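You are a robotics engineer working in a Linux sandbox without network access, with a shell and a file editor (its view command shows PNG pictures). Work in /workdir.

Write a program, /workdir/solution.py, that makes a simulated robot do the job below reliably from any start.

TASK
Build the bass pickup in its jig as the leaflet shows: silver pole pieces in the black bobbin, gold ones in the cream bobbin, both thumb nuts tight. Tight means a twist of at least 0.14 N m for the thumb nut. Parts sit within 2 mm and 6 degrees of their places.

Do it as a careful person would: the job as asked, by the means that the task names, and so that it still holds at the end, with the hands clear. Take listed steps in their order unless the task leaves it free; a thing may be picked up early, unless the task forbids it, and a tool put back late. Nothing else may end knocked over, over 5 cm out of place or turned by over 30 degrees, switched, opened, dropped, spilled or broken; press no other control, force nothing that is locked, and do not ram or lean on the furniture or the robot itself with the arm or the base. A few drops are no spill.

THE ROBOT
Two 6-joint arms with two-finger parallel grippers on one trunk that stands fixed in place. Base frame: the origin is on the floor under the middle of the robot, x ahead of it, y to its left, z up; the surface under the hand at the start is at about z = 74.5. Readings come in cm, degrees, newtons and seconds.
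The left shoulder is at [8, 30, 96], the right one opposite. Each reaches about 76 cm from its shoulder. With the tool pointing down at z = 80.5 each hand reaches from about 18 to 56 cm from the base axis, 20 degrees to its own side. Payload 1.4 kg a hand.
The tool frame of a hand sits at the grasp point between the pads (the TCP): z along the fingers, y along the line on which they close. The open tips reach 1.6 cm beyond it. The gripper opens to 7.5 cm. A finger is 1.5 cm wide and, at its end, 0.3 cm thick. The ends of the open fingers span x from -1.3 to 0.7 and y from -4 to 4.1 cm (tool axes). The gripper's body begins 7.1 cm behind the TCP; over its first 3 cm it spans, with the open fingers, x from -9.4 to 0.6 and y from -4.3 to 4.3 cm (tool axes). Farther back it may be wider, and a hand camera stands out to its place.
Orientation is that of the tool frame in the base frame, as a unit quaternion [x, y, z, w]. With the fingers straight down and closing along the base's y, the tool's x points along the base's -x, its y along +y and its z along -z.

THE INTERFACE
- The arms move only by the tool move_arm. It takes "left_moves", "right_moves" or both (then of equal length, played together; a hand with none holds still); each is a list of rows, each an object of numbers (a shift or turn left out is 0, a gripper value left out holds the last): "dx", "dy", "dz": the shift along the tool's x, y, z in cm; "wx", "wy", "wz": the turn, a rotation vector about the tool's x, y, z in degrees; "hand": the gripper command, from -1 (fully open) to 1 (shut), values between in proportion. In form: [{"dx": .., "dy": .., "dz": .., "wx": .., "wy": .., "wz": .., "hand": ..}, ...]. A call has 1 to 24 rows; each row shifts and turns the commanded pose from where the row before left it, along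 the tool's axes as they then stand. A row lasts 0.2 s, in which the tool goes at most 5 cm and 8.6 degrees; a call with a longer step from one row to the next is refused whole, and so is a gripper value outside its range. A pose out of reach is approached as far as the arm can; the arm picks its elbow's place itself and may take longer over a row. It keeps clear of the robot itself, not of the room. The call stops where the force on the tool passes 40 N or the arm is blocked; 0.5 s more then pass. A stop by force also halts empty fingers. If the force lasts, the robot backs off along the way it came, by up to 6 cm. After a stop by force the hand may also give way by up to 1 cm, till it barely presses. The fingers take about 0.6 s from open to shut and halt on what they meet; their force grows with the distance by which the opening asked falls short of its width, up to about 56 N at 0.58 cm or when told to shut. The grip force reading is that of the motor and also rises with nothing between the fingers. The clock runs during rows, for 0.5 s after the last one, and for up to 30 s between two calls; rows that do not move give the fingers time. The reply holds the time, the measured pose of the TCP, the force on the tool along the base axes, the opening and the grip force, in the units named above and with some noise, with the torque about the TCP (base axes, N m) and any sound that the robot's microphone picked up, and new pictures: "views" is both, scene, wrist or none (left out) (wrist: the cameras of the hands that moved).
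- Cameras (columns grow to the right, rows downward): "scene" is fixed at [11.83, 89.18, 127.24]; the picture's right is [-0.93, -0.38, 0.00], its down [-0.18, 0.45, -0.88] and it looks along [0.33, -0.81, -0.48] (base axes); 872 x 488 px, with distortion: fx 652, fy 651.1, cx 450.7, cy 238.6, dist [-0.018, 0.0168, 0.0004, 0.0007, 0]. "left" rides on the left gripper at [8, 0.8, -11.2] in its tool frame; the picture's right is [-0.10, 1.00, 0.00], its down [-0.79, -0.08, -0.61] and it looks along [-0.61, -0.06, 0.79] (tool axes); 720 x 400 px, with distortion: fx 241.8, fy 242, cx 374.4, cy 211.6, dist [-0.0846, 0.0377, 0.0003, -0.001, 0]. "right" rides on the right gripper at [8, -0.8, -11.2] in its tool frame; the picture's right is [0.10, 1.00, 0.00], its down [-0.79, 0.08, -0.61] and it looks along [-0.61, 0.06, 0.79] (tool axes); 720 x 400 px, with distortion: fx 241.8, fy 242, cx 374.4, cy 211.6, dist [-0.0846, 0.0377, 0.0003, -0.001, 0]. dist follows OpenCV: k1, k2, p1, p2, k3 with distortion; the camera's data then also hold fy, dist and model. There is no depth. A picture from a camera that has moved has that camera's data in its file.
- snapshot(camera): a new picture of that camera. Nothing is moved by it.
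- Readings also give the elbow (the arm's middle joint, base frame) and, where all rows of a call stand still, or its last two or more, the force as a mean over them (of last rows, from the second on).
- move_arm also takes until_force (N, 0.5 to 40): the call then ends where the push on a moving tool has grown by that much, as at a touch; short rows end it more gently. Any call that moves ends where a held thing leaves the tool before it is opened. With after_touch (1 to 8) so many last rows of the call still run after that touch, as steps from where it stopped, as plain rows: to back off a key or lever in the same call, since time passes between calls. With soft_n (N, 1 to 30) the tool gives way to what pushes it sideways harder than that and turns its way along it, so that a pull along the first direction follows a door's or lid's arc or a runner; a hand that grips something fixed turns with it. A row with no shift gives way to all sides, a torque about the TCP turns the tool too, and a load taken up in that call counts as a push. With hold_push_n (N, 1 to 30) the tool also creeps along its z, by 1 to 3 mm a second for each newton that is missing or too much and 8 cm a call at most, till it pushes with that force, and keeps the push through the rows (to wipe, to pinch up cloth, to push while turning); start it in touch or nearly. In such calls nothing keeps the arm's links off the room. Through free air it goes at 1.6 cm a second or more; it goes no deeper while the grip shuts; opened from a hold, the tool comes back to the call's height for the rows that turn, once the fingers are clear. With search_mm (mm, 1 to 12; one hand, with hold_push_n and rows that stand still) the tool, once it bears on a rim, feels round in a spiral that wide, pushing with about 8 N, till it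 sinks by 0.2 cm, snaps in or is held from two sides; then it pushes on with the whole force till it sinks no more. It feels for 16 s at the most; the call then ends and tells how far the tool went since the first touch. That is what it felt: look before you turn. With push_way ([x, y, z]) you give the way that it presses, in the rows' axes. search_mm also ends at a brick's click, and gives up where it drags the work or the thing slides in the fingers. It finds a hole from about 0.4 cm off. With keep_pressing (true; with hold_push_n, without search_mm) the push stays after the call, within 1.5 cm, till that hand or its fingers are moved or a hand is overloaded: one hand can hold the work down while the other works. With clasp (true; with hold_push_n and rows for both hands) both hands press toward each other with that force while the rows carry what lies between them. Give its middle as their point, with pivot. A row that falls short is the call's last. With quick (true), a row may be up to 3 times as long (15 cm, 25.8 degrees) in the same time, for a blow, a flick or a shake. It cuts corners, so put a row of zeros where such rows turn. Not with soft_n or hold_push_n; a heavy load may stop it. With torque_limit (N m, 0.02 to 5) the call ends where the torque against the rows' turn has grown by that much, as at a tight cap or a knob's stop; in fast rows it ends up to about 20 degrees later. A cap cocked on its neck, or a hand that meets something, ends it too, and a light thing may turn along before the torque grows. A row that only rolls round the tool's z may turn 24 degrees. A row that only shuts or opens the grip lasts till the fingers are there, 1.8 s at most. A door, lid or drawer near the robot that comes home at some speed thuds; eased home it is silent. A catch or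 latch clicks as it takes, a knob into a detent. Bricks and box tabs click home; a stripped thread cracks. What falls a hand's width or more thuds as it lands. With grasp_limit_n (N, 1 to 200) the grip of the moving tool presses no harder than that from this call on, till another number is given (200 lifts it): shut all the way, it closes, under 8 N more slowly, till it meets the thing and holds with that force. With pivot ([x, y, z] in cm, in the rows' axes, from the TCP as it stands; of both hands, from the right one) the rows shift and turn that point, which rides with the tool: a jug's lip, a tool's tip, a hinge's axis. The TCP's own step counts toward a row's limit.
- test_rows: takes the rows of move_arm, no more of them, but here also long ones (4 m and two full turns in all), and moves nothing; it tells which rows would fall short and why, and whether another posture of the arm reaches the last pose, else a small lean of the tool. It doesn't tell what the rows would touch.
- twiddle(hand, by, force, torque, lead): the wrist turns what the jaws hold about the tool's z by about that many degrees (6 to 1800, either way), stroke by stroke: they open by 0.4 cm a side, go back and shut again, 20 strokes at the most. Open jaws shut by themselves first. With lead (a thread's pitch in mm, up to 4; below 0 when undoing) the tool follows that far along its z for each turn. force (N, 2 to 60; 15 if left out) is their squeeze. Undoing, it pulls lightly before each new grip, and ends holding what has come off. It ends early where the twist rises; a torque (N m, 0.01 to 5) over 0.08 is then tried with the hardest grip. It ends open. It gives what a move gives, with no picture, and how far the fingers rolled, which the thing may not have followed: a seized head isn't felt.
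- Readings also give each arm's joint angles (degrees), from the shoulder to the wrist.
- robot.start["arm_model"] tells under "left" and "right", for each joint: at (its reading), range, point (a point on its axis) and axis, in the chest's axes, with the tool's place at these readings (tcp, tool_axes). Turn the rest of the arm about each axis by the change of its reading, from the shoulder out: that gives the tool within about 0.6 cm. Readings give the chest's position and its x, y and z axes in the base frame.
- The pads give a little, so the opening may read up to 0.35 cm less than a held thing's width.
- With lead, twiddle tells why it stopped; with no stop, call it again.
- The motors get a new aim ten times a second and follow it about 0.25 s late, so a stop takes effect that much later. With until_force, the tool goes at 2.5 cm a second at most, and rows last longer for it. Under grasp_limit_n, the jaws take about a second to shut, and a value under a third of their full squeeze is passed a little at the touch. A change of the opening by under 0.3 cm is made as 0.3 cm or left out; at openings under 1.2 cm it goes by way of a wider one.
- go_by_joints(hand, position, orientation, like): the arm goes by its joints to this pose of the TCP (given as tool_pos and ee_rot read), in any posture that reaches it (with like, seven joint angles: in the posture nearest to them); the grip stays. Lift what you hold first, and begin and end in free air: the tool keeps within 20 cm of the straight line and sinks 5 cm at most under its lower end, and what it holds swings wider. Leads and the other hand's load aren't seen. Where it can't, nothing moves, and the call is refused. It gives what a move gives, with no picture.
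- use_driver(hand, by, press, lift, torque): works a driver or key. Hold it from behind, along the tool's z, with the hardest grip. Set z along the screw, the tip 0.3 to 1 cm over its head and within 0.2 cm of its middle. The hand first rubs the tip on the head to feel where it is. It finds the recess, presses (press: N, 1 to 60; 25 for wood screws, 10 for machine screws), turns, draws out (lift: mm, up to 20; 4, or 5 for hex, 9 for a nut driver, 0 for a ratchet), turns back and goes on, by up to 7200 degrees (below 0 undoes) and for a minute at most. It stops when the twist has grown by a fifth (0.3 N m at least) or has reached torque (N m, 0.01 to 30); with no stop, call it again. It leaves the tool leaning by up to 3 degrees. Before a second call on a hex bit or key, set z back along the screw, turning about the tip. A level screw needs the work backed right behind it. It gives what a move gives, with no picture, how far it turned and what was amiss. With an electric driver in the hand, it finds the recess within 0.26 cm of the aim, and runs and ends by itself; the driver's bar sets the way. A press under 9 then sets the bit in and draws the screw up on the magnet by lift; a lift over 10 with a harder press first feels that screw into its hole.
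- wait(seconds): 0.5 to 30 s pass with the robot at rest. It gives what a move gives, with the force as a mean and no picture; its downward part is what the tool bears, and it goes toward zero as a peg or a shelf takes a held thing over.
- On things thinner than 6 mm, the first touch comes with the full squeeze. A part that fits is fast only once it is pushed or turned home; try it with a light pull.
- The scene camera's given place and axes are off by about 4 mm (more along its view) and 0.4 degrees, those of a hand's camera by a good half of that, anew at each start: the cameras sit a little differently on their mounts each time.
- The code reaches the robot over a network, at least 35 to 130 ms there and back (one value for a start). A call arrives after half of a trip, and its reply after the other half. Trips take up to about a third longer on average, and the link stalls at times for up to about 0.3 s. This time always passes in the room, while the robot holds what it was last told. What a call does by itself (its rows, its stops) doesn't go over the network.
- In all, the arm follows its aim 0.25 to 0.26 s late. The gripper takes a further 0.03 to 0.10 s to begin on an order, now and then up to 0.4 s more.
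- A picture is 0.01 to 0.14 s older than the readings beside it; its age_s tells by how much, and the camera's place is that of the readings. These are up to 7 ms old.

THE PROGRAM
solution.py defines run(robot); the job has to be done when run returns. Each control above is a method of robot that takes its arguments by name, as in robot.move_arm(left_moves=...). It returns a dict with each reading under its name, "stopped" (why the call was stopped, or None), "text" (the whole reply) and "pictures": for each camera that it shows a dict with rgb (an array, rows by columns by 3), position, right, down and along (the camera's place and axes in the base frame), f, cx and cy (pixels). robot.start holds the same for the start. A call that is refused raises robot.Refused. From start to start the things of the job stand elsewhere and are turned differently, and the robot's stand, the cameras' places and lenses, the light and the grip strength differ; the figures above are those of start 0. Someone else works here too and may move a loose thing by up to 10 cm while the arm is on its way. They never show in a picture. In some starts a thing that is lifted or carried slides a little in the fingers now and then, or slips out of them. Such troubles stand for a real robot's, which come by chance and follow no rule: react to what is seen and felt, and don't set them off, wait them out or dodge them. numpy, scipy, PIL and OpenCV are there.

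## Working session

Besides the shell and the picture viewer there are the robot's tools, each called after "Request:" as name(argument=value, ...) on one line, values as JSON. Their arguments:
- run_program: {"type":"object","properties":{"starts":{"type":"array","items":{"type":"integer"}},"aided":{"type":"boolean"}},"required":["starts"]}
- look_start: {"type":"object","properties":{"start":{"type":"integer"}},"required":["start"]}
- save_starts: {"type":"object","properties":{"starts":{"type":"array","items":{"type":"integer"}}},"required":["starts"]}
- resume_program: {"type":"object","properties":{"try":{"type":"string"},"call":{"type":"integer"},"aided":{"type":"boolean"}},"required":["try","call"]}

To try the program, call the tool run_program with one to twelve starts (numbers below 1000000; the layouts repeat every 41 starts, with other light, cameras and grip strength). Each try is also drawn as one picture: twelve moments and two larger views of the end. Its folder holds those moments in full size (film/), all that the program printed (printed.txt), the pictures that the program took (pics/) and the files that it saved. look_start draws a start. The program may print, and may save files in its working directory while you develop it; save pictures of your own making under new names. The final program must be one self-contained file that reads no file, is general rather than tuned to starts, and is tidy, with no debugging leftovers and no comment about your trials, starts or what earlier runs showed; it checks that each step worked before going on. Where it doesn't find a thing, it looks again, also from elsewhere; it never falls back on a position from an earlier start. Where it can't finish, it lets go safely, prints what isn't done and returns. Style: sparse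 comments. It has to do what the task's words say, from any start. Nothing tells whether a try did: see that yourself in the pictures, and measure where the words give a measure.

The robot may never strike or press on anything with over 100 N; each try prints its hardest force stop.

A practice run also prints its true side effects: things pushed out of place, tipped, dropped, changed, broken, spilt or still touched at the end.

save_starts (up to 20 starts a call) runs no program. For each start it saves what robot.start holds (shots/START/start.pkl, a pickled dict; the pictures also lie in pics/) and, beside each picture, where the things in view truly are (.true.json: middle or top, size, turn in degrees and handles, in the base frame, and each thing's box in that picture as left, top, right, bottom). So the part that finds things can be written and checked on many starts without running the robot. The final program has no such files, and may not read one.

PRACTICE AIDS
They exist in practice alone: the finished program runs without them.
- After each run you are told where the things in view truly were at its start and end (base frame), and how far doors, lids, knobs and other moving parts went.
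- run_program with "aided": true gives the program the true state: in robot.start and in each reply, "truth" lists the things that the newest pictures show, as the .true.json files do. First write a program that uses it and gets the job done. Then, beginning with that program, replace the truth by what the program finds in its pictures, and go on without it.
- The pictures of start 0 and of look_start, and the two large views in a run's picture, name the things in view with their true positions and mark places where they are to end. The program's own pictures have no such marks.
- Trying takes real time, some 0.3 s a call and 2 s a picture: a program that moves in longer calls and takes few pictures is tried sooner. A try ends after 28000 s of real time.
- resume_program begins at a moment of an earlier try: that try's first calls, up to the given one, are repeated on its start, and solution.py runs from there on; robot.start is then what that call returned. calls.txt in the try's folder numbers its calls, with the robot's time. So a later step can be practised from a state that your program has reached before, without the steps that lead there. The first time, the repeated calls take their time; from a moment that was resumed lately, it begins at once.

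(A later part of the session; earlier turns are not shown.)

View /workdir/tmp/ends092.png

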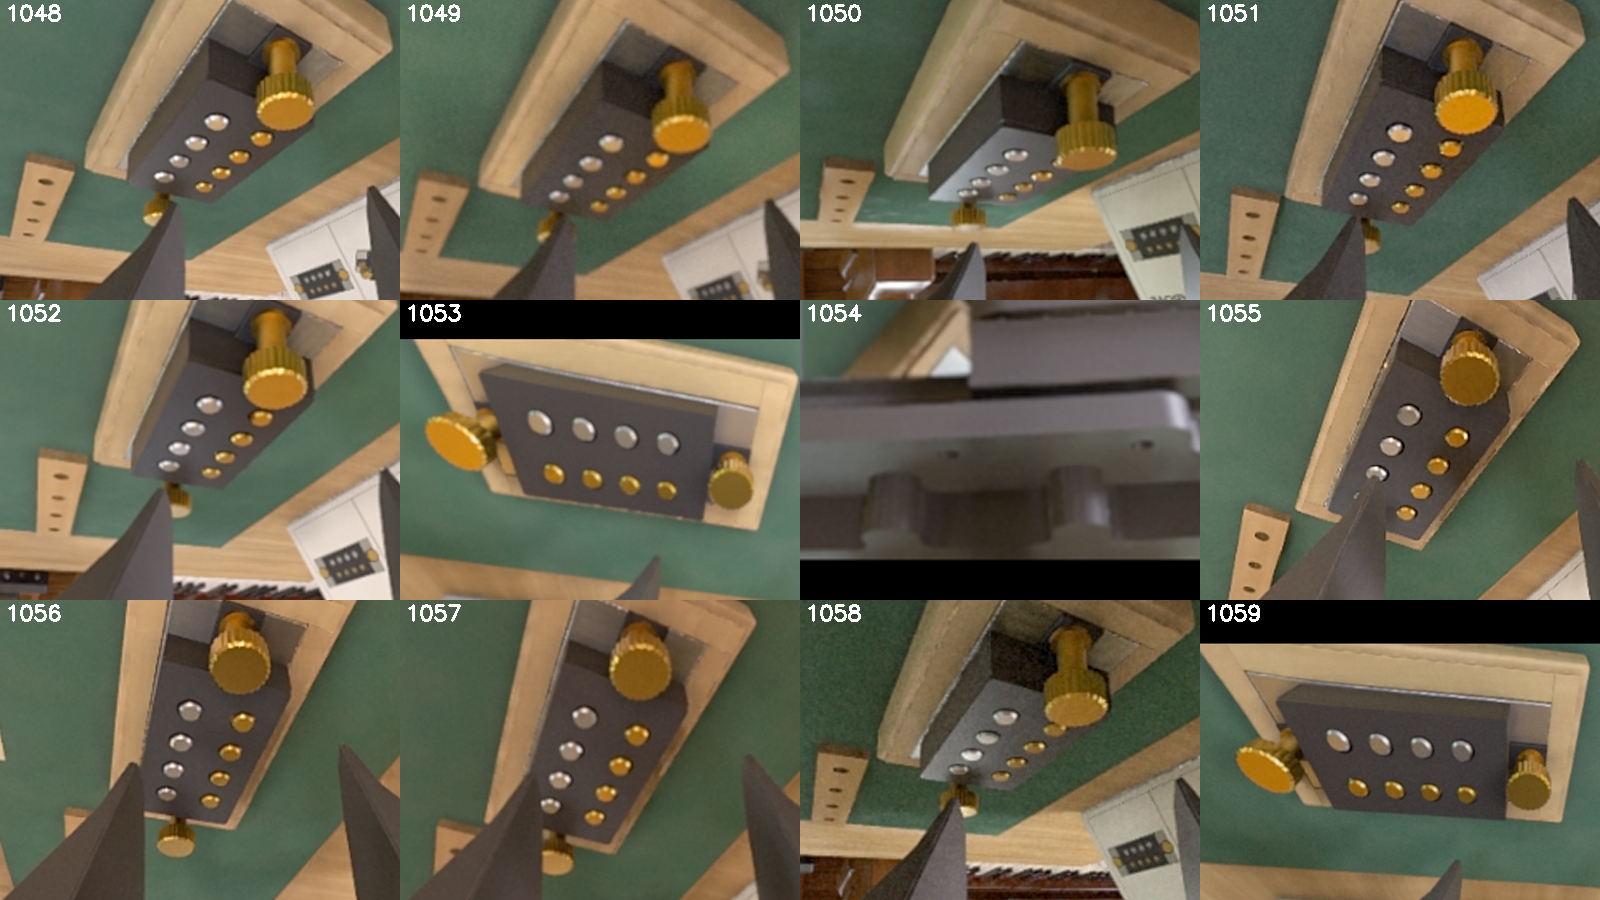

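```bash
cd /workdir; cat src/plan.py
```

```text
from detect import *


def turns(axis, angles):
    return np.array([frame(rot(np.multiply(axis, a))) for a in angles])


def on_pad(P):
    """Whether points (tool axes) lie on the inner face of a finger."""
    return (P[..., 2] < 1.6) & (P[..., 2] > -1.5) & (P[..., 0] < 0.65) & (P[..., 0] > np.interp(-P[..., 2], -SECTIONS[0], SECTIONS[1]))


class Grasps:
    """Ways to hold a part, and the turns that leave it looking the same.

    Each has a tool pose in the part's frame, a width, a cost, and the step (tool axes) that draws the fingers out of holes.
    """

    def __init__(self, rows, alike):
        self.poses, self.widths, self.costs, self.exits = (np.array(column) for column in zip(*rows))
        self.alike = alike


def round_grasps(width, span, heights, deepest, leans):
    """The pads lie along the axis, between the ends of span; the tips reach no more than deepest past it if the part lies."""
    axis = np.outer(np.linspace(*span, 40), [0, 0, 1])
    for lean in leans:
        R = tool(0, lean)
        pad, way = R @ [0, 0, 1.05], np.sign(lean)
        past = (way * (FINGER_POINTS @ R.T - pad)[:, 0]).max()
        for back in [0.0] + [past - deepest] * int(20 < abs(lean) < 160 and past > deepest + 0.05):
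            for height in heights:
                G = frame(R, np.array([-way * back, 0, height]) - pad)
                touch = on_pad(move(inv(G), axis)).mean() * (span[1] - span[0])
                if touch > 0.45:
                    yield G, width, 2.5 * max(1.0 - touch, 0) + back, np.zeros(3)


def rough_grasps(width, span, heights):
    """Pinches by the pads' margins, for tight places, and at a slant that the part gives way to, for far ones."""
    axis = np.outer(np.linspace(*span, 20), [0, 0, 1])
    for lean, back, height, slant in np.r_[lattice(range(-90, 91, 10), (-0.8, -0.55, -0.3, 0.3, 0.55, 0.8), heights, [0]),
                                           lattice(range(40, 66, 5), (0, -0.3), heights, (-40, -28, 28, 40))]:
        R = tool(0, lean)
        G = frame(R, np.array([back, 0, 0]) - R @ [0, 0, 1.05])
        touch = min(on_pad(move(inv(G), axis + (x, 0, -height))).mean() for x in (-0.15, 0.15)) * (span[1] - span[0])
        if touch > 0.25:
            yield frame(rot([slant, 0, 0]), (0, 0, height)) @ G, width, 2.5 * max(1.0 - touch, 0) + abs(slant) / 20, np.zeros(3)


def end_grasps(length, offsets):
    """The pads close on the ends of a round part that lies."""
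    for way, offset in lattice((1, -1), offsets):
        R = rot([90 * way, 0, 0])
        yield frame(R, -R @ [offset, 0, 1.35]), length, 0.5 + abs(offset), np.zeros(3)


def side_grasps(across, bottom):
    """The pads close across the width."""
    for lean, offset in lattice(np.arange(-37.5, 53, 7.5), (0, 1.5, -1.5, 3, -3)):
        R = tool(90, lean)
        G = frame(R, (0, offset - (R @ [0, 0, 1.2])[1], bottom - (FINGER_POINTS @ R.T)[:, 2].min()))
        yield G, across, abs(lean) / 60 + (offset / 2.2) ** 2, np.zeros(3)


def turned_grasps(R, across, bottom):
    """Side grasps from another side of the part, to which R turns its top."""
    for G, width, cost, step in side_grasps(across, bottom):
        for turn in HALF_TURN:
            yield frame(R) @ turn @ G, width, cost, step


def corner_in_hole(lean):
    """Where a finger's front corner gets to in a hole, from the middle of its mouth."""
    slope = math.tan(math.radians(lean))
    depth = min(0.4, 0.95 / (slope + 1 / slope))
    return np.array([depth * (slope - 1 / slope) / 2, 0, -depth])


def hole_grasps(top, rows):
    """The front corners of the fingers dip into the outer holes of a row and pinch what lies between them."""
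    for lean, x in lattice((20, 25, 30, 35, 40, 44, 47, 49, 51, 54), rows):
        R, corner = tool(0, lean), corner_in_hole(lean)
        yield frame(R, corner + (x, 0, top) - R @ FINGER_CORNER), 4.7, 4 * (0.4 + corner[2]), R.T @ [0, 0, 0.9]


def wall_grasps(holes, heading, distance, slants):
    """One corner dips into a hole, and the other one lies lower, outside the wall at this heading and distance from it."""
    for lean, slant, side in lattice(range(25, 56, 5), slants, (1, -1)):
        R, corner, tilt = tool(0, lean), corner_in_hole(lean), rot([-side * slant, 0, 0])
        width = round((distance - 0.3 + 0.4 * abs(tilt[1, 2])) / tilt[1, 1], 1)
        G = frame(tilt, (0, 0.3 * side, 0.035 * max(slant - 30, 0))) @ frame(R, corner + (0, side * width / 2, 0) - R @ FINGER_CORNER)
        for hole in holes:
            yield frame(rot([0, 0, heading - 90 * side]), hole) @ G, width, 1.5 + 4 * (0.4 + corner[2]) + slant / 20, R.T @ [0, 0, 0.9]


SPINS, HALF_TURN = turns([0, 0, 1], range(0, 360, 10)), turns([0, 0, 1], (0, 180))
BOTH_ENDS = turns([0, 1, 0], (0, 180))
GRASPS = {"pole": Grasps([*round_grasps(0.95, (-1.0, 1.0), (-0.1, 0.3, 0.6, 0.9, 1.2), 0.38, range(-90, 91, 5)), *end_grasps(2.2, [0])],
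                         (BOTH_ENDS[:, None] @ SPINS).reshape(-1, 4, 4)),
          "nut": Grasps([*round_grasps(2.15, (0.5, 1.5), (0.7, 0.95, 1.2, 1.5), 0.8, range(-175, 181, 5)), *end_grasps(3.0, (0, 0.6, -0.7))], SPINS),
          "bobbin": Grasps([*side_grasps(2.2, -0.3), *hole_grasps(0.65, [0])], (BOTH_ENDS[:, None] @ HALF_TURN).reshape(-1, 4, 4)),
          "cover": Grasps([*side_grasps(5.35, -0.1), *hole_grasps(1.05, [ROW, -ROW])], HALF_TURN)}
ROUGH_GRASPS = {"pole": Grasps([*rough_grasps(0.95, (-1.0, 1.0), (0.1, 0.6, 1.0)), *end_grasps(2.2, (-0.7, -0.4, 0.4, 0.65))], GRASPS["pole"].alike),
                "nut": Grasps([*rough_grasps(2.15, (0.5, 1.5), (0.8, 1.3)), *end_grasps(3.0, (-1.0, 0.8))], SPINS),
                "bobbin": Grasps([*side_grasps(2.2, -0.3), *hole_grasps(0.65, [0]), *wall_grasps([(0, 2.85, 0.65)], 90, 1.56, (0, 12, 23)),
                                  *wall_grasps(lattice([0], HOLE_ROW, [0.65]), 0, 1.1, (15, 23, 29, 35))], GRASPS["bobbin"].alike),
                "cover": Grasps([*side_grasps(5.35, -0.1), *hole_grasps(1.05, [ROW, -ROW]),
                                 *wall_grasps(lattice([ROW], HOLE_ROW, [1.05]), 0, 1.5, (15, 30))], HALF_TURN)}
FACE_GRASPS = {name: Grasps(turned_grasps(LYING, *sizes), SPINS[:1]) for name, *sizes in (("bobbin", 1.3, 0.1), ("cover", 2.08, 1.3))}
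UNDER_GRASPS = Grasps(turned_grasps(UPTURNED, 5.35, -0.2), HALF_TURN)


def all_costs(arm, room, grasps, at, spare=0.7, least=0.04, steep=3, flattest=0.4):
    """The costs and the tool's poses for a part at this pose, by the part's turns and the grasps; steep weighs the need to see it from above."""
    T = at @ grasps.alike[:, None] @ grasps.poses
    cost = np.where((T[..., 2, 2] < -flattest) & (np.abs(T[..., 2, 1]) < 0.75), 0.0, np.inf)
    on = np.isfinite(cost)
    sight = unit(placed(T[on], arm.mount[None, :3, 3])[:, 0] - at[:3, 3])[:, 2]
    cost[on] = arm.strain(T[on]) + 3 * T[on][:, 2, 1] ** 2 + 2 * np.maximum(T[on][:, 2, 2] + 0.85, 0) + steep * np.maximum(0.7 - sight, 0) ** 2
    for width in np.unique(grasps.widths):
        on = (cost < 12) & (grasps.widths == width)
        if on.any():
            cost[on] += room.crowding(T[on], width, spare, least)
    return np.where(cost < 12, cost, np.inf), T


def reach_costs(*args, **options):
    """The least cost of each grasp, and the tool's pose for it."""
    cost, T = all_costs(*args, **options)
    best = cost.argmin(0), np.arange(cost.shape[1])
    return cost[best], T[best]


def pushers(in_hole):
    """Poses of the shut fingers that push along x, with a flat side or with a corner in a hole, and their costs. The origin is at the part's top."""
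    headings, depths = (range(0, 360, 15), (0.15, 0.22, 0.3)) if in_hole else ((90, -90), (0.7, 1.0))
    heading, lean, roll, depth = lattice(headings, range(36, 65, 4), range(-110, 111, 10), depths).T
    T = hinge(2, heading, 0) @ hinge(1, -lean, 0) @ frame(DOWN) @ hinge(2, roll, 0)
    P = placed(T, TIP_POINTS)
    height = (P[..., 2] - P[..., 2].min(1, keepdims=True)) / depth[:, None]
    front, low_front = (np.where(height < h, P[..., 0], -np.inf) for h in (1.0, 0.4))
    ramp = (front.max(1) - low_front.max(1)) / (0.6 * depth)
    share = (height < 1 if in_hole else np.exp((front - front.max(1, keepdims=True)) / 0.08))[..., None]
    T[:, :3, 3] = -np.c_[((P * share).sum(1) / share.sum(1))[:, :2], P[..., 2].min(1) + depth]
    width = (np.linalg.norm(placed(T, TIP_POINTS)[..., :2], axis=-1) * (height < 1)).max(1)
    cost = lean / 40 + 2 * ramp + 3 * (1 - depth / depth.max())
    order = [k for k in np.argsort(cost) if (ramp[k] < 1 and width[k] < 0.55 if in_hole else ramp[k] < 0.2)]
    _, first = np.unique(np.c_[heading, lean, np.round(roll / 90), depth * (not in_hole)][order], axis=0, return_index=True)
    return T[order][first], cost[order][first]


PUSHERS = {in_hole: pushers(in_hole) for in_hole in (False, True)}


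def slide(shape, turn, fingers, spots, normals):
    """The places and turns, all as complex numbers, of a flat part that fingers push along x; without normals the spots are holes."""
    place, inertia, track = 0 * turn, (0.55 * shape.radius) ** 2, []
    for k, finger in enumerate(np.linspace(fingers[0], fingers[-1], 6 * len(fingers) - 5)):
        P = (place - finger)[:, None] + turn[:, None] * spots
        depth = np.where((np.abs(P.imag) < 0.7) & (P.real > -0.6), np.maximum(-P.real, 0), 0)
        across = 1j * turn * spots[depth.argmax(1)]
        inward, friction = (1, np.pi) if normals is None else (-turn * normals[depth.argmax(1)], 0.45)
        force = 1 - across * across.real / (inertia + np.abs(across) ** 2)
        force = inward * np.exp(1j * np.angle(force / inward).clip(-friction, friction))
        spin = (force * across.conj()).real / inertia
        amount = depth.max(1) * np.real(inward) / np.maximum(((force + spin * across) / inward).real, 0.1)
        place, turn = place + amount * force, turn * np.exp(1j * amount * spin)
        track += [(place, turn)] * (k % 6 == 0)
    return np.array(track).transpose(1, 2, 0)


def slides(room, shape, T, in_hole):
    """Lines along which a flat part can be pushed. Gives, step by step, the frames on them, the part's poses and the risks."""
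    T = max(T @ GRASPS[shape.name].alike, key=lambda T: T[2, 2])
    body, holes = shape.solids[0], np.array([rim[:, 0].mean(0) for rim, _ in shape.holes if rim[0, 0, 2] > 0])
    foot = shape.points[shape.points[:, 2] < body.z0 + 0.01]
    level, flat = move(T, foot)[:, 2].min(), np.array([1, 1j, 0])
    heading, lane = lattice(range(0, 360, 10), range(len(holes)) if in_hole else np.arange(-4.5, 4.6, 0.75)).T
    turn = np.exp(1j * (math.atan2(-T[0, 1], T[1, 1]) - np.radians(heading)))
    if in_hole:
        spots, normals, start = holes @ flat, None, turn * (holes @ flat)[lane]
    else:
        spots, normals = body.rim @ flat, body.normal @ flat
        P = turn[:, None] * spots
        start = 1j * lane + np.where(np.abs(P.imag - lane[:, None]) < 1.5, P.real, 0).min(1) - 0.6
    fingers = start + np.arange(11)[:, None] * (2.0 if in_hole else 1.0)
    (place, turned), (other_place, other_turn) = (slide(shape, turn, fingers + miss, spots, normals) for miss in (0.25j, -0.25j))
    ways = hinge(2, heading[:, None], (*T[:2, 3], level - body.z0))
    frames = ways @ hinge(2, 0 * place.real, np.dstack([fingers.T.real, fingers.T.imag, 0 * place.real + body.z1]))
    poses = ways @ hinge(2, np.angle(turned, deg=True), np.dstack([place.real, place.imag, 0 * place.real]))
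    if in_hole:
        frames[:, 0, :3, 3] = move(T, holes[lane])
    feet = [foot - inset * unit(foot * [4, 1, 0]) for inset in (0.3, 0.5, 0.7, 0.9)]
    core = next((P for P in feet if room.gaps(poses[0, 0], P, [0])[0] > -0.3), feet[-1])
    blocked = (room.gaps(poses, core, [0])[0] < -0.3) | (support(poses[..., 0, 3], poses[..., 1, 3]) < level - 0.3)
    risk = np.maximum.accumulate(np.where(blocked, np.inf, 1.5 * (room.gaps(poses, foot, [2])[0] < -1.1)), 1)
    risk += 0.04 * np.abs(place) + 0.45 * (np.abs(place - other_place) + 3 * np.abs(turned - other_turn))
    return frames, poses, np.where(np.abs(place) + 3 * np.abs(turned - turn[:, None]) > 1.2, risk, np.inf)
```

```bash
cd /workdir; sed -n 108,420p src/bench.py
```

```text
    def spots(self, part, toward, count=5):
        """Free, flat places where a part can be set down."""
        self.map_room(part)
        size = part.shape.radius
        P = move(inv(self.board), lattice(np.arange(28, 54, 2.0), np.arange(-46, 47, 2.0), [FELT_HEIGHT]))
        ring = np.concatenate([circle(np.zeros(3), r, 16)[:, 0] for r in np.linspace(0.1, 1, 5)])
        ground, around = support(P[:, 0], P[:, 1]), P[:, None] + ring * (size + 0.6)
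        flat = np.ptp(support(around[..., 0], around[..., 1]), axis=1) < 0.01
        T = np.array([frame(None, (*p[:2], z)) for p, z in zip(P, ground)])
        free = flat & (ground < 0.1) & (self.room.gaps(T, ring * (size + 1.2), [1])[0] > -1.0)
        roomy = sum(np.maximum(self.room.gaps(T, ring * (size + more), [2])[0], -2) for more in (1, 3, 6))
        cost = np.linalg.norm(P - toward, axis=1) / 20 + np.abs(move(self.board, P)[:, 0] - 42) / 8 - roomy / 2 - ground
        chosen = []
        for k in np.flatnonzero(free)[np.argsort(cost[free])]:
            if len(chosen) < count and all(np.linalg.norm(T[k, :3, 3] - other[:3, 3]) > 12 for other in chosen):
                chosen.append(T[k])
        return chosen

    def rests(self, part, toward, ways):
        """Poses in which the part may be set down on its way."""
        return [spot @ raised(way, -move(way, part.shape.points)[:, 2].min()) for spot in self.spots(part, toward) for way in ways]

    def hardness(self, grasps, at):
        """What the easiest grasp of a part at this pose costs, with the arm, the tool's pose and the grasp's number."""
        options = []
        for arm in self.arms.values():
            cost, T = reach_costs(arm, self.room, grasps, at)
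            k = np.argmin(cost + grasps.costs)
            options.append((min(cost[k] + grasps.costs[k], HOPELESS), arm, T[k], k))
        return min(options, key=lambda option: option[0])

    def pushes(self, shape, at):
        """The pushes that the arms can give a part at this pose: their costs, the new poses, and each one's arm, path and kind."""
        found = []
        # A corner in a hole presses the part down, and felt then holds it fast.
        for in_hole in (False, True)[:1 + int(support(*at[:2, 3]) < 0)]:
            frames, poses, risks = slides(self.room, shape, at, in_hole)
            fingers, efforts = PUSHERS[in_hole]
            for arm, line in ((arm, line) for arm in self.arms.values() for line in np.flatnonzero(np.isfinite(risks).any(1))):
                T = frames[line] @ fingers[:, None]
                on = T[:, 0, :2, 2] @ unit(at[:2, 3] - arm.shoulder) > 0.65 * np.linalg.norm(T[:, 0, :2, 2], axis=1)
                if on.any():
                    T, cost = T[on], np.maximum.accumulate(arm.strain(T[on][:, ::2]), 1) + efforts[on, None]
                    on = cost < np.inf
                    cost[on] += self.room.crowding(T[:, ::2][on], 0.0, 0.0)
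                    cost = risks[line] + 0.3 * np.maximum.accumulate(cost, 1).repeat(2, 1)[:, 1:]
                    kind = np.r_[frames[line, 0, :2, 0], in_hole]
                    found += [(cost[:, k].min(), poses[line, k], (arm, raised(T[cost[:, k].argmin(), :k + 1], -0.45 * in_hole), poses[line, k], kind))
                              for k in np.flatnonzero(cost.min(0) < np.inf)]
        return found

    def remoteness(self, T):
        """A rough measure of how hard flat parts are to bring within reach: best is near, pointing at a shoulder and not behind the board."""
        out = T[..., None, :2, 3] - [arm.shoulder for arm in self.arms.values()]
        far = (np.linalg.norm(out, axis=-1) + 3 * np.abs(unit(out) @ T[..., :2, :1])[..., 0]).min(-1)
        x, y = T[..., 0, 3], T[..., 1, 3]
        return 0.7 * (far.clip(60, None) + (x > 10) * (support(x, y) < 0) * np.maximum(36 - np.abs(y), 0))

    def plan_push(self, part):
        """Looks some pushes ahead for a way to where a flat part is easier to take. Gives the first push."""
        grasps, beam, seen, plans = ROUGH_GRASPS[part.shape.name], [(0.0, part.pose, None)], [], []
        failed = [kind for place, kind in self.pushed if np.linalg.norm(place - part.pose[:3, 3]) < 1.5]
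        for depth in range(10):
            seen += [at for _, at, _ in beam]
            options = [(cost + 1 + more + 4 * sum(first is None and np.linalg.norm(push[3] - kind) < 0.6 for kind in failed), end, first or push)
                       for cost, at, first in beam for more, end, push in self.pushes(part.shape, at)]
            ends = np.array([end for _, end, _ in options] + seen)
            marks = np.c_[ends[:, :2, 3], 3 * np.linalg.matrix_power(ends[:, :2, :2], 2)[:, 0]]
            costs = np.array([cost for cost, _, _ in options] + [-np.inf] * len(seen)) + self.remoteness(ends)
            chosen = np.array([k for k in distinct(marks, np.argsort(costs), 1.0, 150) if k < len(options)])
            if not len(chosen):
                break
            hard = np.array([self.hardness(grasps, ends[k])[0] for k in chosen])
            plans += [(h >= HOPELESS, costs[k] + h, options[k][2]) for k, h in zip(chosen, hard)]
            beam = [options[k] for k in distinct(marks, chosen[np.argsort(costs[chosen] + hard)], 2.5, 6)]
            note("   beam", len(options), "%.1f %.1f" % ((costs[chosen] + hard).min(), hard.min()), *[np.r_[T[:2, 3], (rotvec(T[:3, :3])[2] + 90) % 180 - 90].round() for _, T, _ in beam])
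            if hard.min() < (3 if depth < 2 else HOPELESS):
                break
        return min(plans, key=lambda plan: plan[:2])[2] if plans else None

    def plan_nudge(self, part):
        """A stroke of the shut fingers that sweeps a round part out of a tight place."""
        shape, at, options = part.shape, part.pose, []
        yaw, lean, lane = lattice(range(-90, 91, 15), (10, 25, 40, 48), np.arange(-0.9, 1, 0.15)).T
        level, lead = move(at, shape.points)[:, 2].min(), shape.radius + 1.2
        for heading, length in lattice(range(0, 360, 30), (4, 7, 12)):
            way, steps = hinge(2, heading, (*at[:2, 3], level + 0.15)), np.arange(length + 1) - lead
            poses = hinge(2, 0 * steps, np.outer(np.maximum(steps + shape.radius, 0), way[:3, 0])) @ at
            if self.room.gaps(poses, shape.points / 2, [0])[0].min() < 0 or support(*poses[-1, :2, 3]) < level - 1:
                continue
            fingers = hinge(2, yaw - heading, np.outer(lane, [0, 1, 0])) @ hinge(1, -lean, 0) @ frame(DOWN) @ frame(None, -FINGER_CORNER)
            T = way @ hinge(2, 0 * steps, np.outer(steps, [1, 0, 0])) @ fingers[:, None]
            bite = -shape.distance(placed((inv(at) @ T[:, :5]).reshape(-1, 4, 4), TIP_POINTS)).min(-1).reshape(len(T), -1)
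            T, bite = (x[(bite[:, 0] < -0.4) & (bite.max(1) > 0.1)] for x in (T, bite.max(1)))
            cost = self.room.crowding(T, 0.0, 0.0).max(1) - 10 * np.minimum(bite, 0.35) + 0.1 * length + self.chance.random()
            if np.isfinite(cost).any():
                cost += self.hardness(ROUGH_GRASPS[shape.name], poses[-1])[0]
                for arm in self.arms.values():
                    total = cost + arm.strain(T[:, [0, -1]]).max(1)
                    options += [(total.min(), (arm, T[total.argmin()], poses[-1], np.r_[way[:2, 0], 0]))] * int(total.min() < np.inf)
        return min(options, key=lambda option: option[0])[1] if options else None

    def push(self, part, arm, path, end, kind):
        self.pushed.append((part.pose[:3, 3], kind))
        self.use(arm.hand)
        self.map_room()
        self.travel(arm, raised(path[0], 2.4), opening=0.0)
        for height in (1.3, 0.9, 0.0):
            arm.look()
            arm.line(raised(path[0], height), 0.7, free=height > 0)
        note("  push from", twist(arm.pose, path[0]), arm.q, truth(self, part.shape, part.pose))
        arm.follow([arm.joints_for(shifted(a, twist(b, a) * k / 3)) for a, b in zip(path, path[1:]) for k in (1, 2, 3)], free=False)
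        note("  push to", twist(arm.pose, path[-1]), arm.q, truth(self, part.shape, end))
        start, part.pose, part.sharp = part.pose, end, False
        arm.line(frame(None, 0.5 * unit((path[0] - path[-1])[:3, 3]) + (0, 0, 2.5)) @ arm.pose, 0.7)
        self.map_room()
        way = (start - end)[:3, 3] * [1, 1, 0]
        self.look_for(part, [np.r_[end[:2, 3], 0.5] + share * way for share in (0.5, 1.0) if np.linalg.norm(way) > 8])

    def ease(self, part, stuck):
        """Moves a part that cannot be taken well to a better place. Tells whether it could."""
        self.map_room(part)
        grasps, slants = self.righting(part)
        grasps = grasps if len(slants) and part.shape is not NUT else ROUGH_GRASPS[part.shape.name]
        flat = part.shape in (BOBBIN, COVER) and not len(slants) and part.pose[2, 3] < PLATE
        cost, arm, T, k = self.hardness(grasps, part.pose)
        note("rough", part.shape.name, part.pose[:3, 3], arm.hand, "%.1f" % cost, arm.joints_for(T), grasps.widths[k], grasps.poses[k][:3, 3])
        push = self.plan_push(part) if flat and (cost > 11.5 or stuck) else None
        if part.shape in (POLE, NUT) and cost >= HOPELESS:
            push = self.plan_nudge(part)
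        if push:
            note("push", part.shape.name, part.pose[:3, 3], "yaw %.0f" % ((rotvec(part.pose[:3, :3])[2] + 90) % 180 - 90), *(push and (push[0].hand, push[2][:3, 3], "%.0f" % ((rotvec(push[2][:3, :3])[2] + 90) % 180 - 90), push[1][0][2, :3], push[1][0][:2, 3], (push[1][-1] - push[1][0])[:2, 3], push[3][2]) or ()))
            self.push(part, *push)
        elif cost < HOPELESS:
            self.pick(part, arm, T, grasps, k)
            self.set_down()
        return push is not None or cost < HOPELESS

    def righting(self, part):
        """For a part that lies the wrong way up, its grasps and the slants from which it falls the right way when let go."""
        shape, up = part.shape, part.pose[2, 2]
        if shape in (BOBBIN, COVER) and abs(up) < 0.5:
            part.pose = max(part.pose @ GRASPS[shape.name].alike, key=lambda T: T[2, 0] + 0.1 * unit(T[:3, 3]) @ T[:3, 2])
            return FACE_GRASPS[shape.name], SPINS[::3] @ frame(rot([0, -45, 0]))
        if shape is COVER and up < 0:
            return UNDER_GRASPS, SPINS[::2] @ frame(rot([63, 0, 0]))
        if shape is NUT and up < -0.5:
            return GRASPS["nut"], SPINS[::3] @ frame(rot([0, 115, 0]))
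        return GRASPS[shape.name], []

    def route(self, part, goal):
        """The first leg of a part's best way to its goal: the grasp's cost, the arm, its pose, the grasps, the one to use, and where to go."""
        shape, halfway, (grasps, slants) = part.shape, (part.pose[:3, 3] + goal[:3, 3]) / 2, self.righting(part)
        self.map_room(part)

        def costs(at, **options):
            return np.array([reach_costs(arm, self.room, grasps, at, **options)[0] for arm in self.arms.values()])

        start = costs(part.pose) + grasps.costs + [[0.3 * (hand not in self.busy)] for hand in HANDS]
        start += self.chance.random(start.shape) * min(part.failures, 3)
        topple = len(slants) > 0
        if topple:
            targets = self.rests(part, halfway, slants)
            total = start + [costs(at, flattest=0.15) for at in targets]
        else:
            end = costs(goal, steep=28 if shape in (POLE, NUT) else 3) + np.where(grasps.exits.any(1) | (shape is not BOBBIN), 0, np.inf)
            # A nut that is poised on its knurl may tip unseen as it is gripped, so it is better laid down first.
            targets, total = [goal], (start + end)[None] + 6 * (shape is NUT and part.pose[2, 2] < 0.11)
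        if not topple and total.min() > REGRASP + 1:
            ways = {NUT: [np.eye(4), *SPINS[::3] @ frame(NUT_LYING)], POLE: [np.eye(4), *SPINS[:18:3] @ frame(LYING)]}.get(shape, SPINS[:18:3])
            rests = self.rests(part, halfway, ways)
            there = np.array([costs(at) for at in rests])
            stay = np.array([REGRASP * (1 + 2 * sum(np.allclose(at, old) for old in part.rests)) for at in rests])
            last = (there + end + grasps.costs).min((1, 2)) + stay
            more = np.array([((c + there + grasps.costs).min((1, 2)) + last).min() for c in there]) + stay
            targets, total = targets + rests, np.r_[total, start + there + np.minimum(last, more)[:, None, None]]
        leg, hand, k = np.unravel_index(total.argmin(), total.shape)
        arm = self.arms[HANDS[hand]]
        note("route", shape.name, part.pose[:3, 3], arm.hand, "cost %.1f direct %.1f start %.1f" % (total.min(), total[0].min(), start[hand, k]), "to", targets[leg][:3, 3], targets[leg][:3, 2], "G", rotvec(DOWN @ grasps.poses[k][:3, :3]).round(), grasps.poses[k][:3, 3])
        cost = start[hand, k] if np.isfinite(total.min()) else np.inf
        return cost, arm, reach_costs(arm, self.room, grasps, part.pose)[1][k], grasps, k, targets[leg]

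    def pick(self, part, arm, T, grasps, number):
        self.use(arm.hand)
        self.map_room(part)
        grasp, self.alike = inv(part.pose) @ T, grasps.alike
        width, self.exit = grasps.widths[number], frame(None, grasps.exits[number])
        in_holes = grasps.exits[number].any()
        spare = 0.65 if in_holes else next((s for s in (1.8, 1.4, 1.0) if self.room.gaps(T, finger_points(width + s), [1])[0] > 0), 0.8)
        self.map_room()
        self.travel(arm, backed(T @ self.exit, 2.0 if in_holes else part.shape.size[2] / 2 + 2.5), opening=width + spare)
        stops, views = [grasp @ self.exit] * int(in_holes) + [grasp], []
        for k in range(8):
            views.append(arm.look())
            if not self.refit(part, views[-1:], 0.3 if k else 0.6):
                self.give_up(part, arm, "is not where it was")
            off = twist(part.pose @ stops[0], arm.pose)
            note("  off", off, arm.q)
            if np.linalg.norm(off[3:5]) < 0.17 + 0.03 * k and abs(off[5]) < 0.11 + 0.03 * k + 0.2 * (len(stops) - 1):
                stops.pop(0)
                if not stops:
                    break
            if k == 7 or arm.line(part.pose @ stops[0], 1.0):
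                self.give_up(part, arm, "cannot be reached")
        if part.shape is POLE:
            before, part.paleness = part.paleness, (part.paleness + 2 * paleness(part.shape, part.pose, views)) / 3
            note("  paleness %.2f -> %.2f" % (before, part.paleness))
            self.check_colour(part, before, arm)
        if in_holes:
            arm.sink(FINGER_CORNER, move(arm.pose, FINGER_CORNER)[2] - 0.25)
        part.handled = True
        arm.grip(0, GRIP[part.shape.name])
        note("  closed", arm.width, width)
        by_wall = in_holes and width < 2.5
        if not (0.25 if by_wall else width - 0.45) < arm.width < width + 0.3:
            self.misses.append(part.pose[:3, 3])
            arm.grip(width + spare)
            self.give_up(part, arm, "was missed by the fingers")
        view = arm.look()
        if part.shape in (POLE, NUT):
            T = squared(inv(view.tool) @ part.pose, (0, 0, 1.05))
            part.pose = view.tool @ frame(T[:3, :3], T[:3, 3] * [1, 0, 1])
        elif by_wall:
            part.pose = view.tool @ squared(inv(view.tool) @ part.pose, FINGER_CORNER)
        self.refit(part, [view], 0.3)
        self.held, self.holder, self.in_hand, self.held_width = part, arm, inv(view.tool) @ part.pose, arm.width
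        note("  in hand", self.in_hand[:3, 3], self.in_hand[:3, 2])
        self.map_room()
        self.check(arm.line(backed(arm.pose, 2.5), 1.0))

    def give_up(self, part, arm, why):
        part.sharp = False
        if arm:
            self.withdraw(arm)
        raise Trouble(f"the {part.shape.name} {why}")

    def check_colour(self, part, before, arm=None):
        if part.paleness * self.shade < 0 <= before * self.shade:
            if arm:
                self.withdraw(arm)
            raise Trouble(f"the {part.shape.name} is of the other colour")

    def check(self, stopped=None):
        """Makes sure that the part is still in the hand."""
        if self.holder.width < self.held_width - 0.4 or stopped:
            raise Trouble(stopped or "the part slipped out")

    def see_held(self):
        """Measures where the part sits in the fingers; how far it is from the camera cannot be seen."""
        arm, shape = self.holder, self.held.shape
        view = arm.look()
        T = view.tool @ self.in_hand
        sight, others = unit(T[:3, 3] - view.T[:3, 3]), self.things(near=T)
        spread = spread_in(view.tool[:3, :3], (0.7, 1.0 if shape in (POLE, NUT) else 3.0, 0.7), (0, 0, 0))
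        spread[3:, 3:] = 0.12 ** 2 * (np.eye(3) - 0.97 * np.outer(sight, sight))
        fits = [fit_part(shape, T, spread, [view], 0.3, others)]
        fits += [fit_part(shape, T, spread, [view], 0.1, others), fit_part(shape, T, 6 * spread, [view], 0.65, others)]
        T = fits[np.argmax([fit[2] - handicap for fit, handicap in zip(fits, (0, 0.03, 0.12))])][0]
        note("  held", shape.name, "shares", np.array([f[2] for f in fits]), twist(inv(view.tool) @ T, self.in_hand), view.agree, truth(self, shape, T))
        self.in_hand = inv(view.tool) @ T

    def carry(self, target, height):
        """Brings the held part to this height over its target. Gives the pose that it is to take there."""
        arm, shape = self.holder, self.held.shape
        grasps = Grasps([(inv(self.in_hand), self.held_width, 0.0, None)], self.alike)
        cost, T = reach_costs(arm, self.room, grasps, target, spare=0.4, least=-0.25, flattest=0.05)
        note("carry cost", cost)
        if not np.isfinite(cost[0]):
            raise Trouble(f"the {shape.name} sits badly in the hand")
        self.travel(arm, raised(T[0], height), move(self.in_hand, shape.points))
        self.check()
        return T[0] @ self.in_hand

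    def lower(self, pose):
        """Moves the held part onto this pose and lets go."""
        arm = self.holder
        for height in (0.6, -0.1):
            self.see_held()
            goal = raised(pose, height) @ inv(self.in_hand)
            self.check(arm.line(goal, 0.5, free=height > 0))
            note("  lower", twist(arm.pose, goal))
        self.release(pose)

    def release(self, pose):
        arm, part = self.holder, self.held
        arm.grip(self.held_width + 0.7)
        part.pose, part.sharp, self.held = pose, False, None
        self.withdraw(arm)
        self.map_room()

    def withdraw(self, arm):
        out = arm.pose @ self.exit
        arm.follow([arm.joints_for(backed(out, height)) for height in (0, 0.6, 1.2, 1.9, 2.6)])

    def set_down(self):
        """Frees the hand: a part that is still held is put on a free spot just as it sits in the fingers."""
        arm, part = self.holder, self.held
        arm.grip(0, GRIP[part.shape.name])
        if arm.width > self.held_width - 0.4:
            arm.line(raised(arm.pose, 2.0))
            load = move(self.in_hand, part.shape.points)
            now = frame((arm.pose @ self.in_hand)[:3, :3]) @ inv(self.in_hand)
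            low = min(move(now, load)[:, 2].min(), move(now, finger_points(arm.width))[:, 2].min() - 0.1)
            poses = np.array([raised(spot, -low) @ turn @ now for spot in self.spots(part, arm.pose[:3, 3]) for turn in SPINS])
            goal = poses[np.argmin(arm.strain(poses) + arm.strain(raised(poses, 3.0)) + self.room.crowding(raised(poses, 0.3), arm.width, 0.7))]
            self.travel(arm, raised(goal, 1.5), load)
            arm.look()
            arm.line(goal, 0.5, free=False)
        self.release(arm.pose @ self.in_hand)

    def fetch(self, part, goal):
        """Ends with the part in a hand that can put it at its goal."""
```

```bash
cd /workdir; for d in runs/*; do s=${d##*start}; if [ $((s % 41)) -eq 29 ]; then echo $d $(ls $d | grep -c view) $(tail -1 $d/printed.txt | cut -c1-120); fi; done; cat src/kin.py; cat go; sed -n 1,54p src/xp.py
```

```text
runs/026_start29 0
runs/027_start29 0
runs/058_start29 451 fitted 0 failures 8 calls 1132
runs/059_start29 47
runs/067_start193 2 AttributeError: 'Arm' object has no attribute 'reading_for'
runs/069_start193 183 fitted 0 failures 4 calls 526
runs/073_start1013 0 Not done: cream bobbin, black bobbin, gold pole 1, gold pole 2, gold pole 3, gold pole 4, silver pole 1, silver pole 2,
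runs/091_start1054 0
runs/092_start1054 0 Not done: cream bobbin, black bobbin, gold pole 1, gold pole 2, gold pole 3, gold pole 4, silver pole 1, silver pole 2,
import math

import cv2
import numpy as np
from scipy.spatial.transform import Rotation

note = print  # dev
SIDE = {"left": 1.0, "right": -1.0}
UPPER, FORE, FORE_BEND = 26.4, math.hypot(24.5, 6.0), math.degrees(math.atan2(6.0, 24.5))
DOWN = np.diag([-1.0, 1.0, -1.0])
JOINT_LOW, JOINT_HIGH = np.array([-100, -80, 21, -86, -80, -115]), np.array([100, 114, 168, 86, 80, 115])
JOINT_AXES, LONGEST = (2, 1, 1, 1, 0, 2), 51.4


def rot(v):
    return cv2.Rodrigues(np.radians(np.asarray(v, float)))[0]


def rotvec(R):
    return np.degrees(Rotation.from_matrix(R).as_rotvec())


def frame(R=None, p=(0, 0, 0)):
    T = np.eye(4)
    if R is not None:
        T[:3, :3] = R
    T[:3, 3] = p
    return T


def inv(T):
    return frame(T[:3, :3].T, -T[:3, :3].T @ T[:3, 3])


def tool(yaw=0.0, lean=0.0, side=0.0):
    """Tool axes: fingers down, leaned forward about y, sideways about x, then turned about the vertical."""
    return rot([0, 0, yaw]) @ rot([side, 0, 0]) @ rot([0, -lean, 0]) @ DOWN


def joints(hand, T):
    """Joint angles (yaw, shoulder, elbow, pitch, wag, roll) and the stretch of the arm."""
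    R, p = T[..., :3, :3], T[..., :3, 3]
    z = R[..., 2]
    w = p - 4.4 * R[..., 0] - 16.63 * z - [6.0, 30.0 * SIDE[hand], 96.0]
    a = np.arctan2(w[..., 1], w[..., 0])
    out = np.stack([np.cos(a), np.sin(a), 0 * a], -1)
    lat = np.stack([-np.sin(a), np.cos(a), 0 * a], -1)
    pitch = np.arctan2((z * out).sum(-1), -z[..., 2])
    wag = np.arcsin(np.clip((z * lat).sum(-1), -1, 1))
    r = np.hypot(w[..., 0], w[..., 1]) - 2.0 - 7.4 * np.sin(pitch)
    h = w[..., 2] + 7.4 * np.cos(pitch)
    d = np.hypot(r, h)
    dc = np.clip(d, 2.0, LONGEST + 0.17)
    bend = np.degrees(np.arccos((dc ** 2 - UPPER ** 2 - FORE ** 2) / (2 * UPPER * FORE)))
    shoulder = np.degrees(np.arctan2(r, h) - np.arccos((dc ** 2 + UPPER ** 2 - FORE ** 2) / (2 * UPPER * dc)))
    elbow = bend + FORE_BEND
    wrist = 180.0 - shoulder - elbow - np.degrees(pitch)
    fwd = out * np.cos(pitch)[..., None] + np.sin(pitch)[..., None] * [0, 0, 1.0]
    roll = np.arctan2(-(R[..., 1] * fwd).sum(-1), -(R[..., 0] * fwd).sum(-1))
    return np.stack([np.degrees(a), shoulder, elbow, wrist, np.degrees(wag), np.degrees(roll)], -1), d


def hinge(axis, angle, at):
    """Poses that stand at a place and are turned by angles about one axis."""
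    T, i, j = np.zeros(np.shape(angle) + (4, 4)), (axis + 1) % 3, (axis + 2) % 3
    T[..., axis, axis] = T[..., 3, 3] = 1
    T[..., i, i] = T[..., j, j] = np.cos(np.radians(angle))
    T[..., j, i] = np.sin(np.radians(angle))
    T[..., i, j], T[..., :3, 3] = -T[..., j, i], at
    return T


def forward(hand, q, links=False):
    """The tool's pose at joint angles q."""
    angles, T, chain = np.subtract(q, [0, 0, 90, 90, 0, 0]), np.eye(4), []
    for k, at in enumerate([(6.0, 30.0 * SIDE[hand], 96.0), (2, 0, 0), (0, 0, 26.4), (24.5, 0, 6), (0, 0, -7.4), (0, 0, 0)]):
        T = T @ hinge(JOINT_AXES[k], angles[..., k], at)
        chain.append(T)
    T = T @ frame(DOWN, (-4.4, 0, -16.63))
    return (T, chain) if links else T
#!/bin/bash
# go 'body' : snapshot the sources and write a practice driver
rm -rf /workdir/snap; cp -r /workdir/src /workdir/snap
printf "import sys; sys.path.insert(0,'/workdir/snap')\nfrom xp import *\ndef run(robot):\n    %s\n" "$1" > /workdir/solution.py; cd /workdir; python -c "import solution"
import sys,pickle,time,os,traceback
from dbg import *
from job import *
class Wrap:
    """practice wrapper: counts calls, keeps the newest truth"""
    def __init__(s,robot,calls=0,B=None):
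        s.robot=robot; s.start=robot.start; s.calls=calls; s.truth=robot.start.get('truth') or []; s.Refused=robot.Refused; s.B=B; s.time=0; s.pics=0
        s.out=sys.stdout; sys.stdout=open('log.txt','w',buffering=1); s.note_truth()
        for name in ('move_arm','snapshot','go_by_joints','twiddle','wait','test_rows'):
            def wrap(f,name=name):
                def g(**kw):
                    r=f(**kw); s.calls+=1; s.last=r; s.time=r.get('time_s',s.time); s.pics+=name=='snapshot'
                    if r.get('truth'): s.truth=r['truth']; s.note_truth()
                    if r.get('stopped'): print('!! stopped',r['stopped'],s.calls)
                    odd=[l for l in r.get('text','').split('\n') if ':' not in l[:24] and 'joints allow' not in l]
                    if odd and name!='snapshot': print('!! text',odd,s.calls)
                    if 'sound' in r.get('text',''): print('!! ',[l for l in r['text'].split('\n') if 'sound' in l],s.calls)
                    return r
                return g
            setattr(s,name,wrap(getattr(robot,name)))
    def note_truth(s):
        if s.B is None and any(t['name']=='pickup kit board' for t in s.truth): s.B=true_board(s.truth)
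    def error(s,shape,T):
        c=[(move(inv(s.B),t['centre'])-T[:3,3],t['tilt'],(t['yaw']-rotvec(s.B[:3,:3])[2])%180-90) for t in s.truth if SH.get(t['name']) is shape] if s.B is not None else []
        if not c: return '#%d'%s.calls
        d,tilt,yaw=min(c,key=lambda c:np.linalg.norm(c[0])); return 'TRUE%s t%d y%.0f #%d'%(d,tilt,yaw,s.calls)
    def nut(s,T):
        c=[(move(inv(s.B),t['centre']),t['yaw']) for t in s.truth if t['name']=='thumb nut'] if s.B is not None else []
        return min(c,key=lambda c:np.linalg.norm(c[0]-T[:3,3])) if c else None
    def plate(s):
        if s.B is None: return
        return [(move(inv(s.B),t['centre']),t['yaw']) for t in s.truth if t['name']=='pickup baseplate']
def save(job,name):
    x=job.robot; room=job.room; job.room=None
    for o in (job,*job.arms.values()): o.robot=None
    for a in job.arms.values(): a.reply={k:v for k,v in a.reply.items() if k!='pictures'}
    pickle.dump((job,x.calls,x.B,[p.shape.name for p in job.parts]),open(name+'.state','wb'))
    for o in (job,*job.arms.values()): o.robot=x
    job.room=room
def play(j,stop=99):
    try:
        for name,*step in j.steps_left()[:stop]:
            print('>>>',name)
            ok=j.attempt(*step); n=sum(p.fitted for p in j.parts)
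            print('<<<',name,ok,'call',j.robot.calls,'t %.0f'%j.robot.time,'cpu %.0f'%time.process_time(),time.strftime('%H:%M'))
            if not ok: break
            save(j,'s%02d'%n)
        else:
            if stop==99:
                print('DONE')
        if stop==99: j.clear_hands()
    except Exception: traceback.print_exc(file=sys.stdout)
    sys.stdout=j.robot.out; print('fitted',sum(p.fitted for p in j.parts),'failures',sum(p.failures for p in j.parts),'calls',j.robot.calls)
def begin(robot):
```

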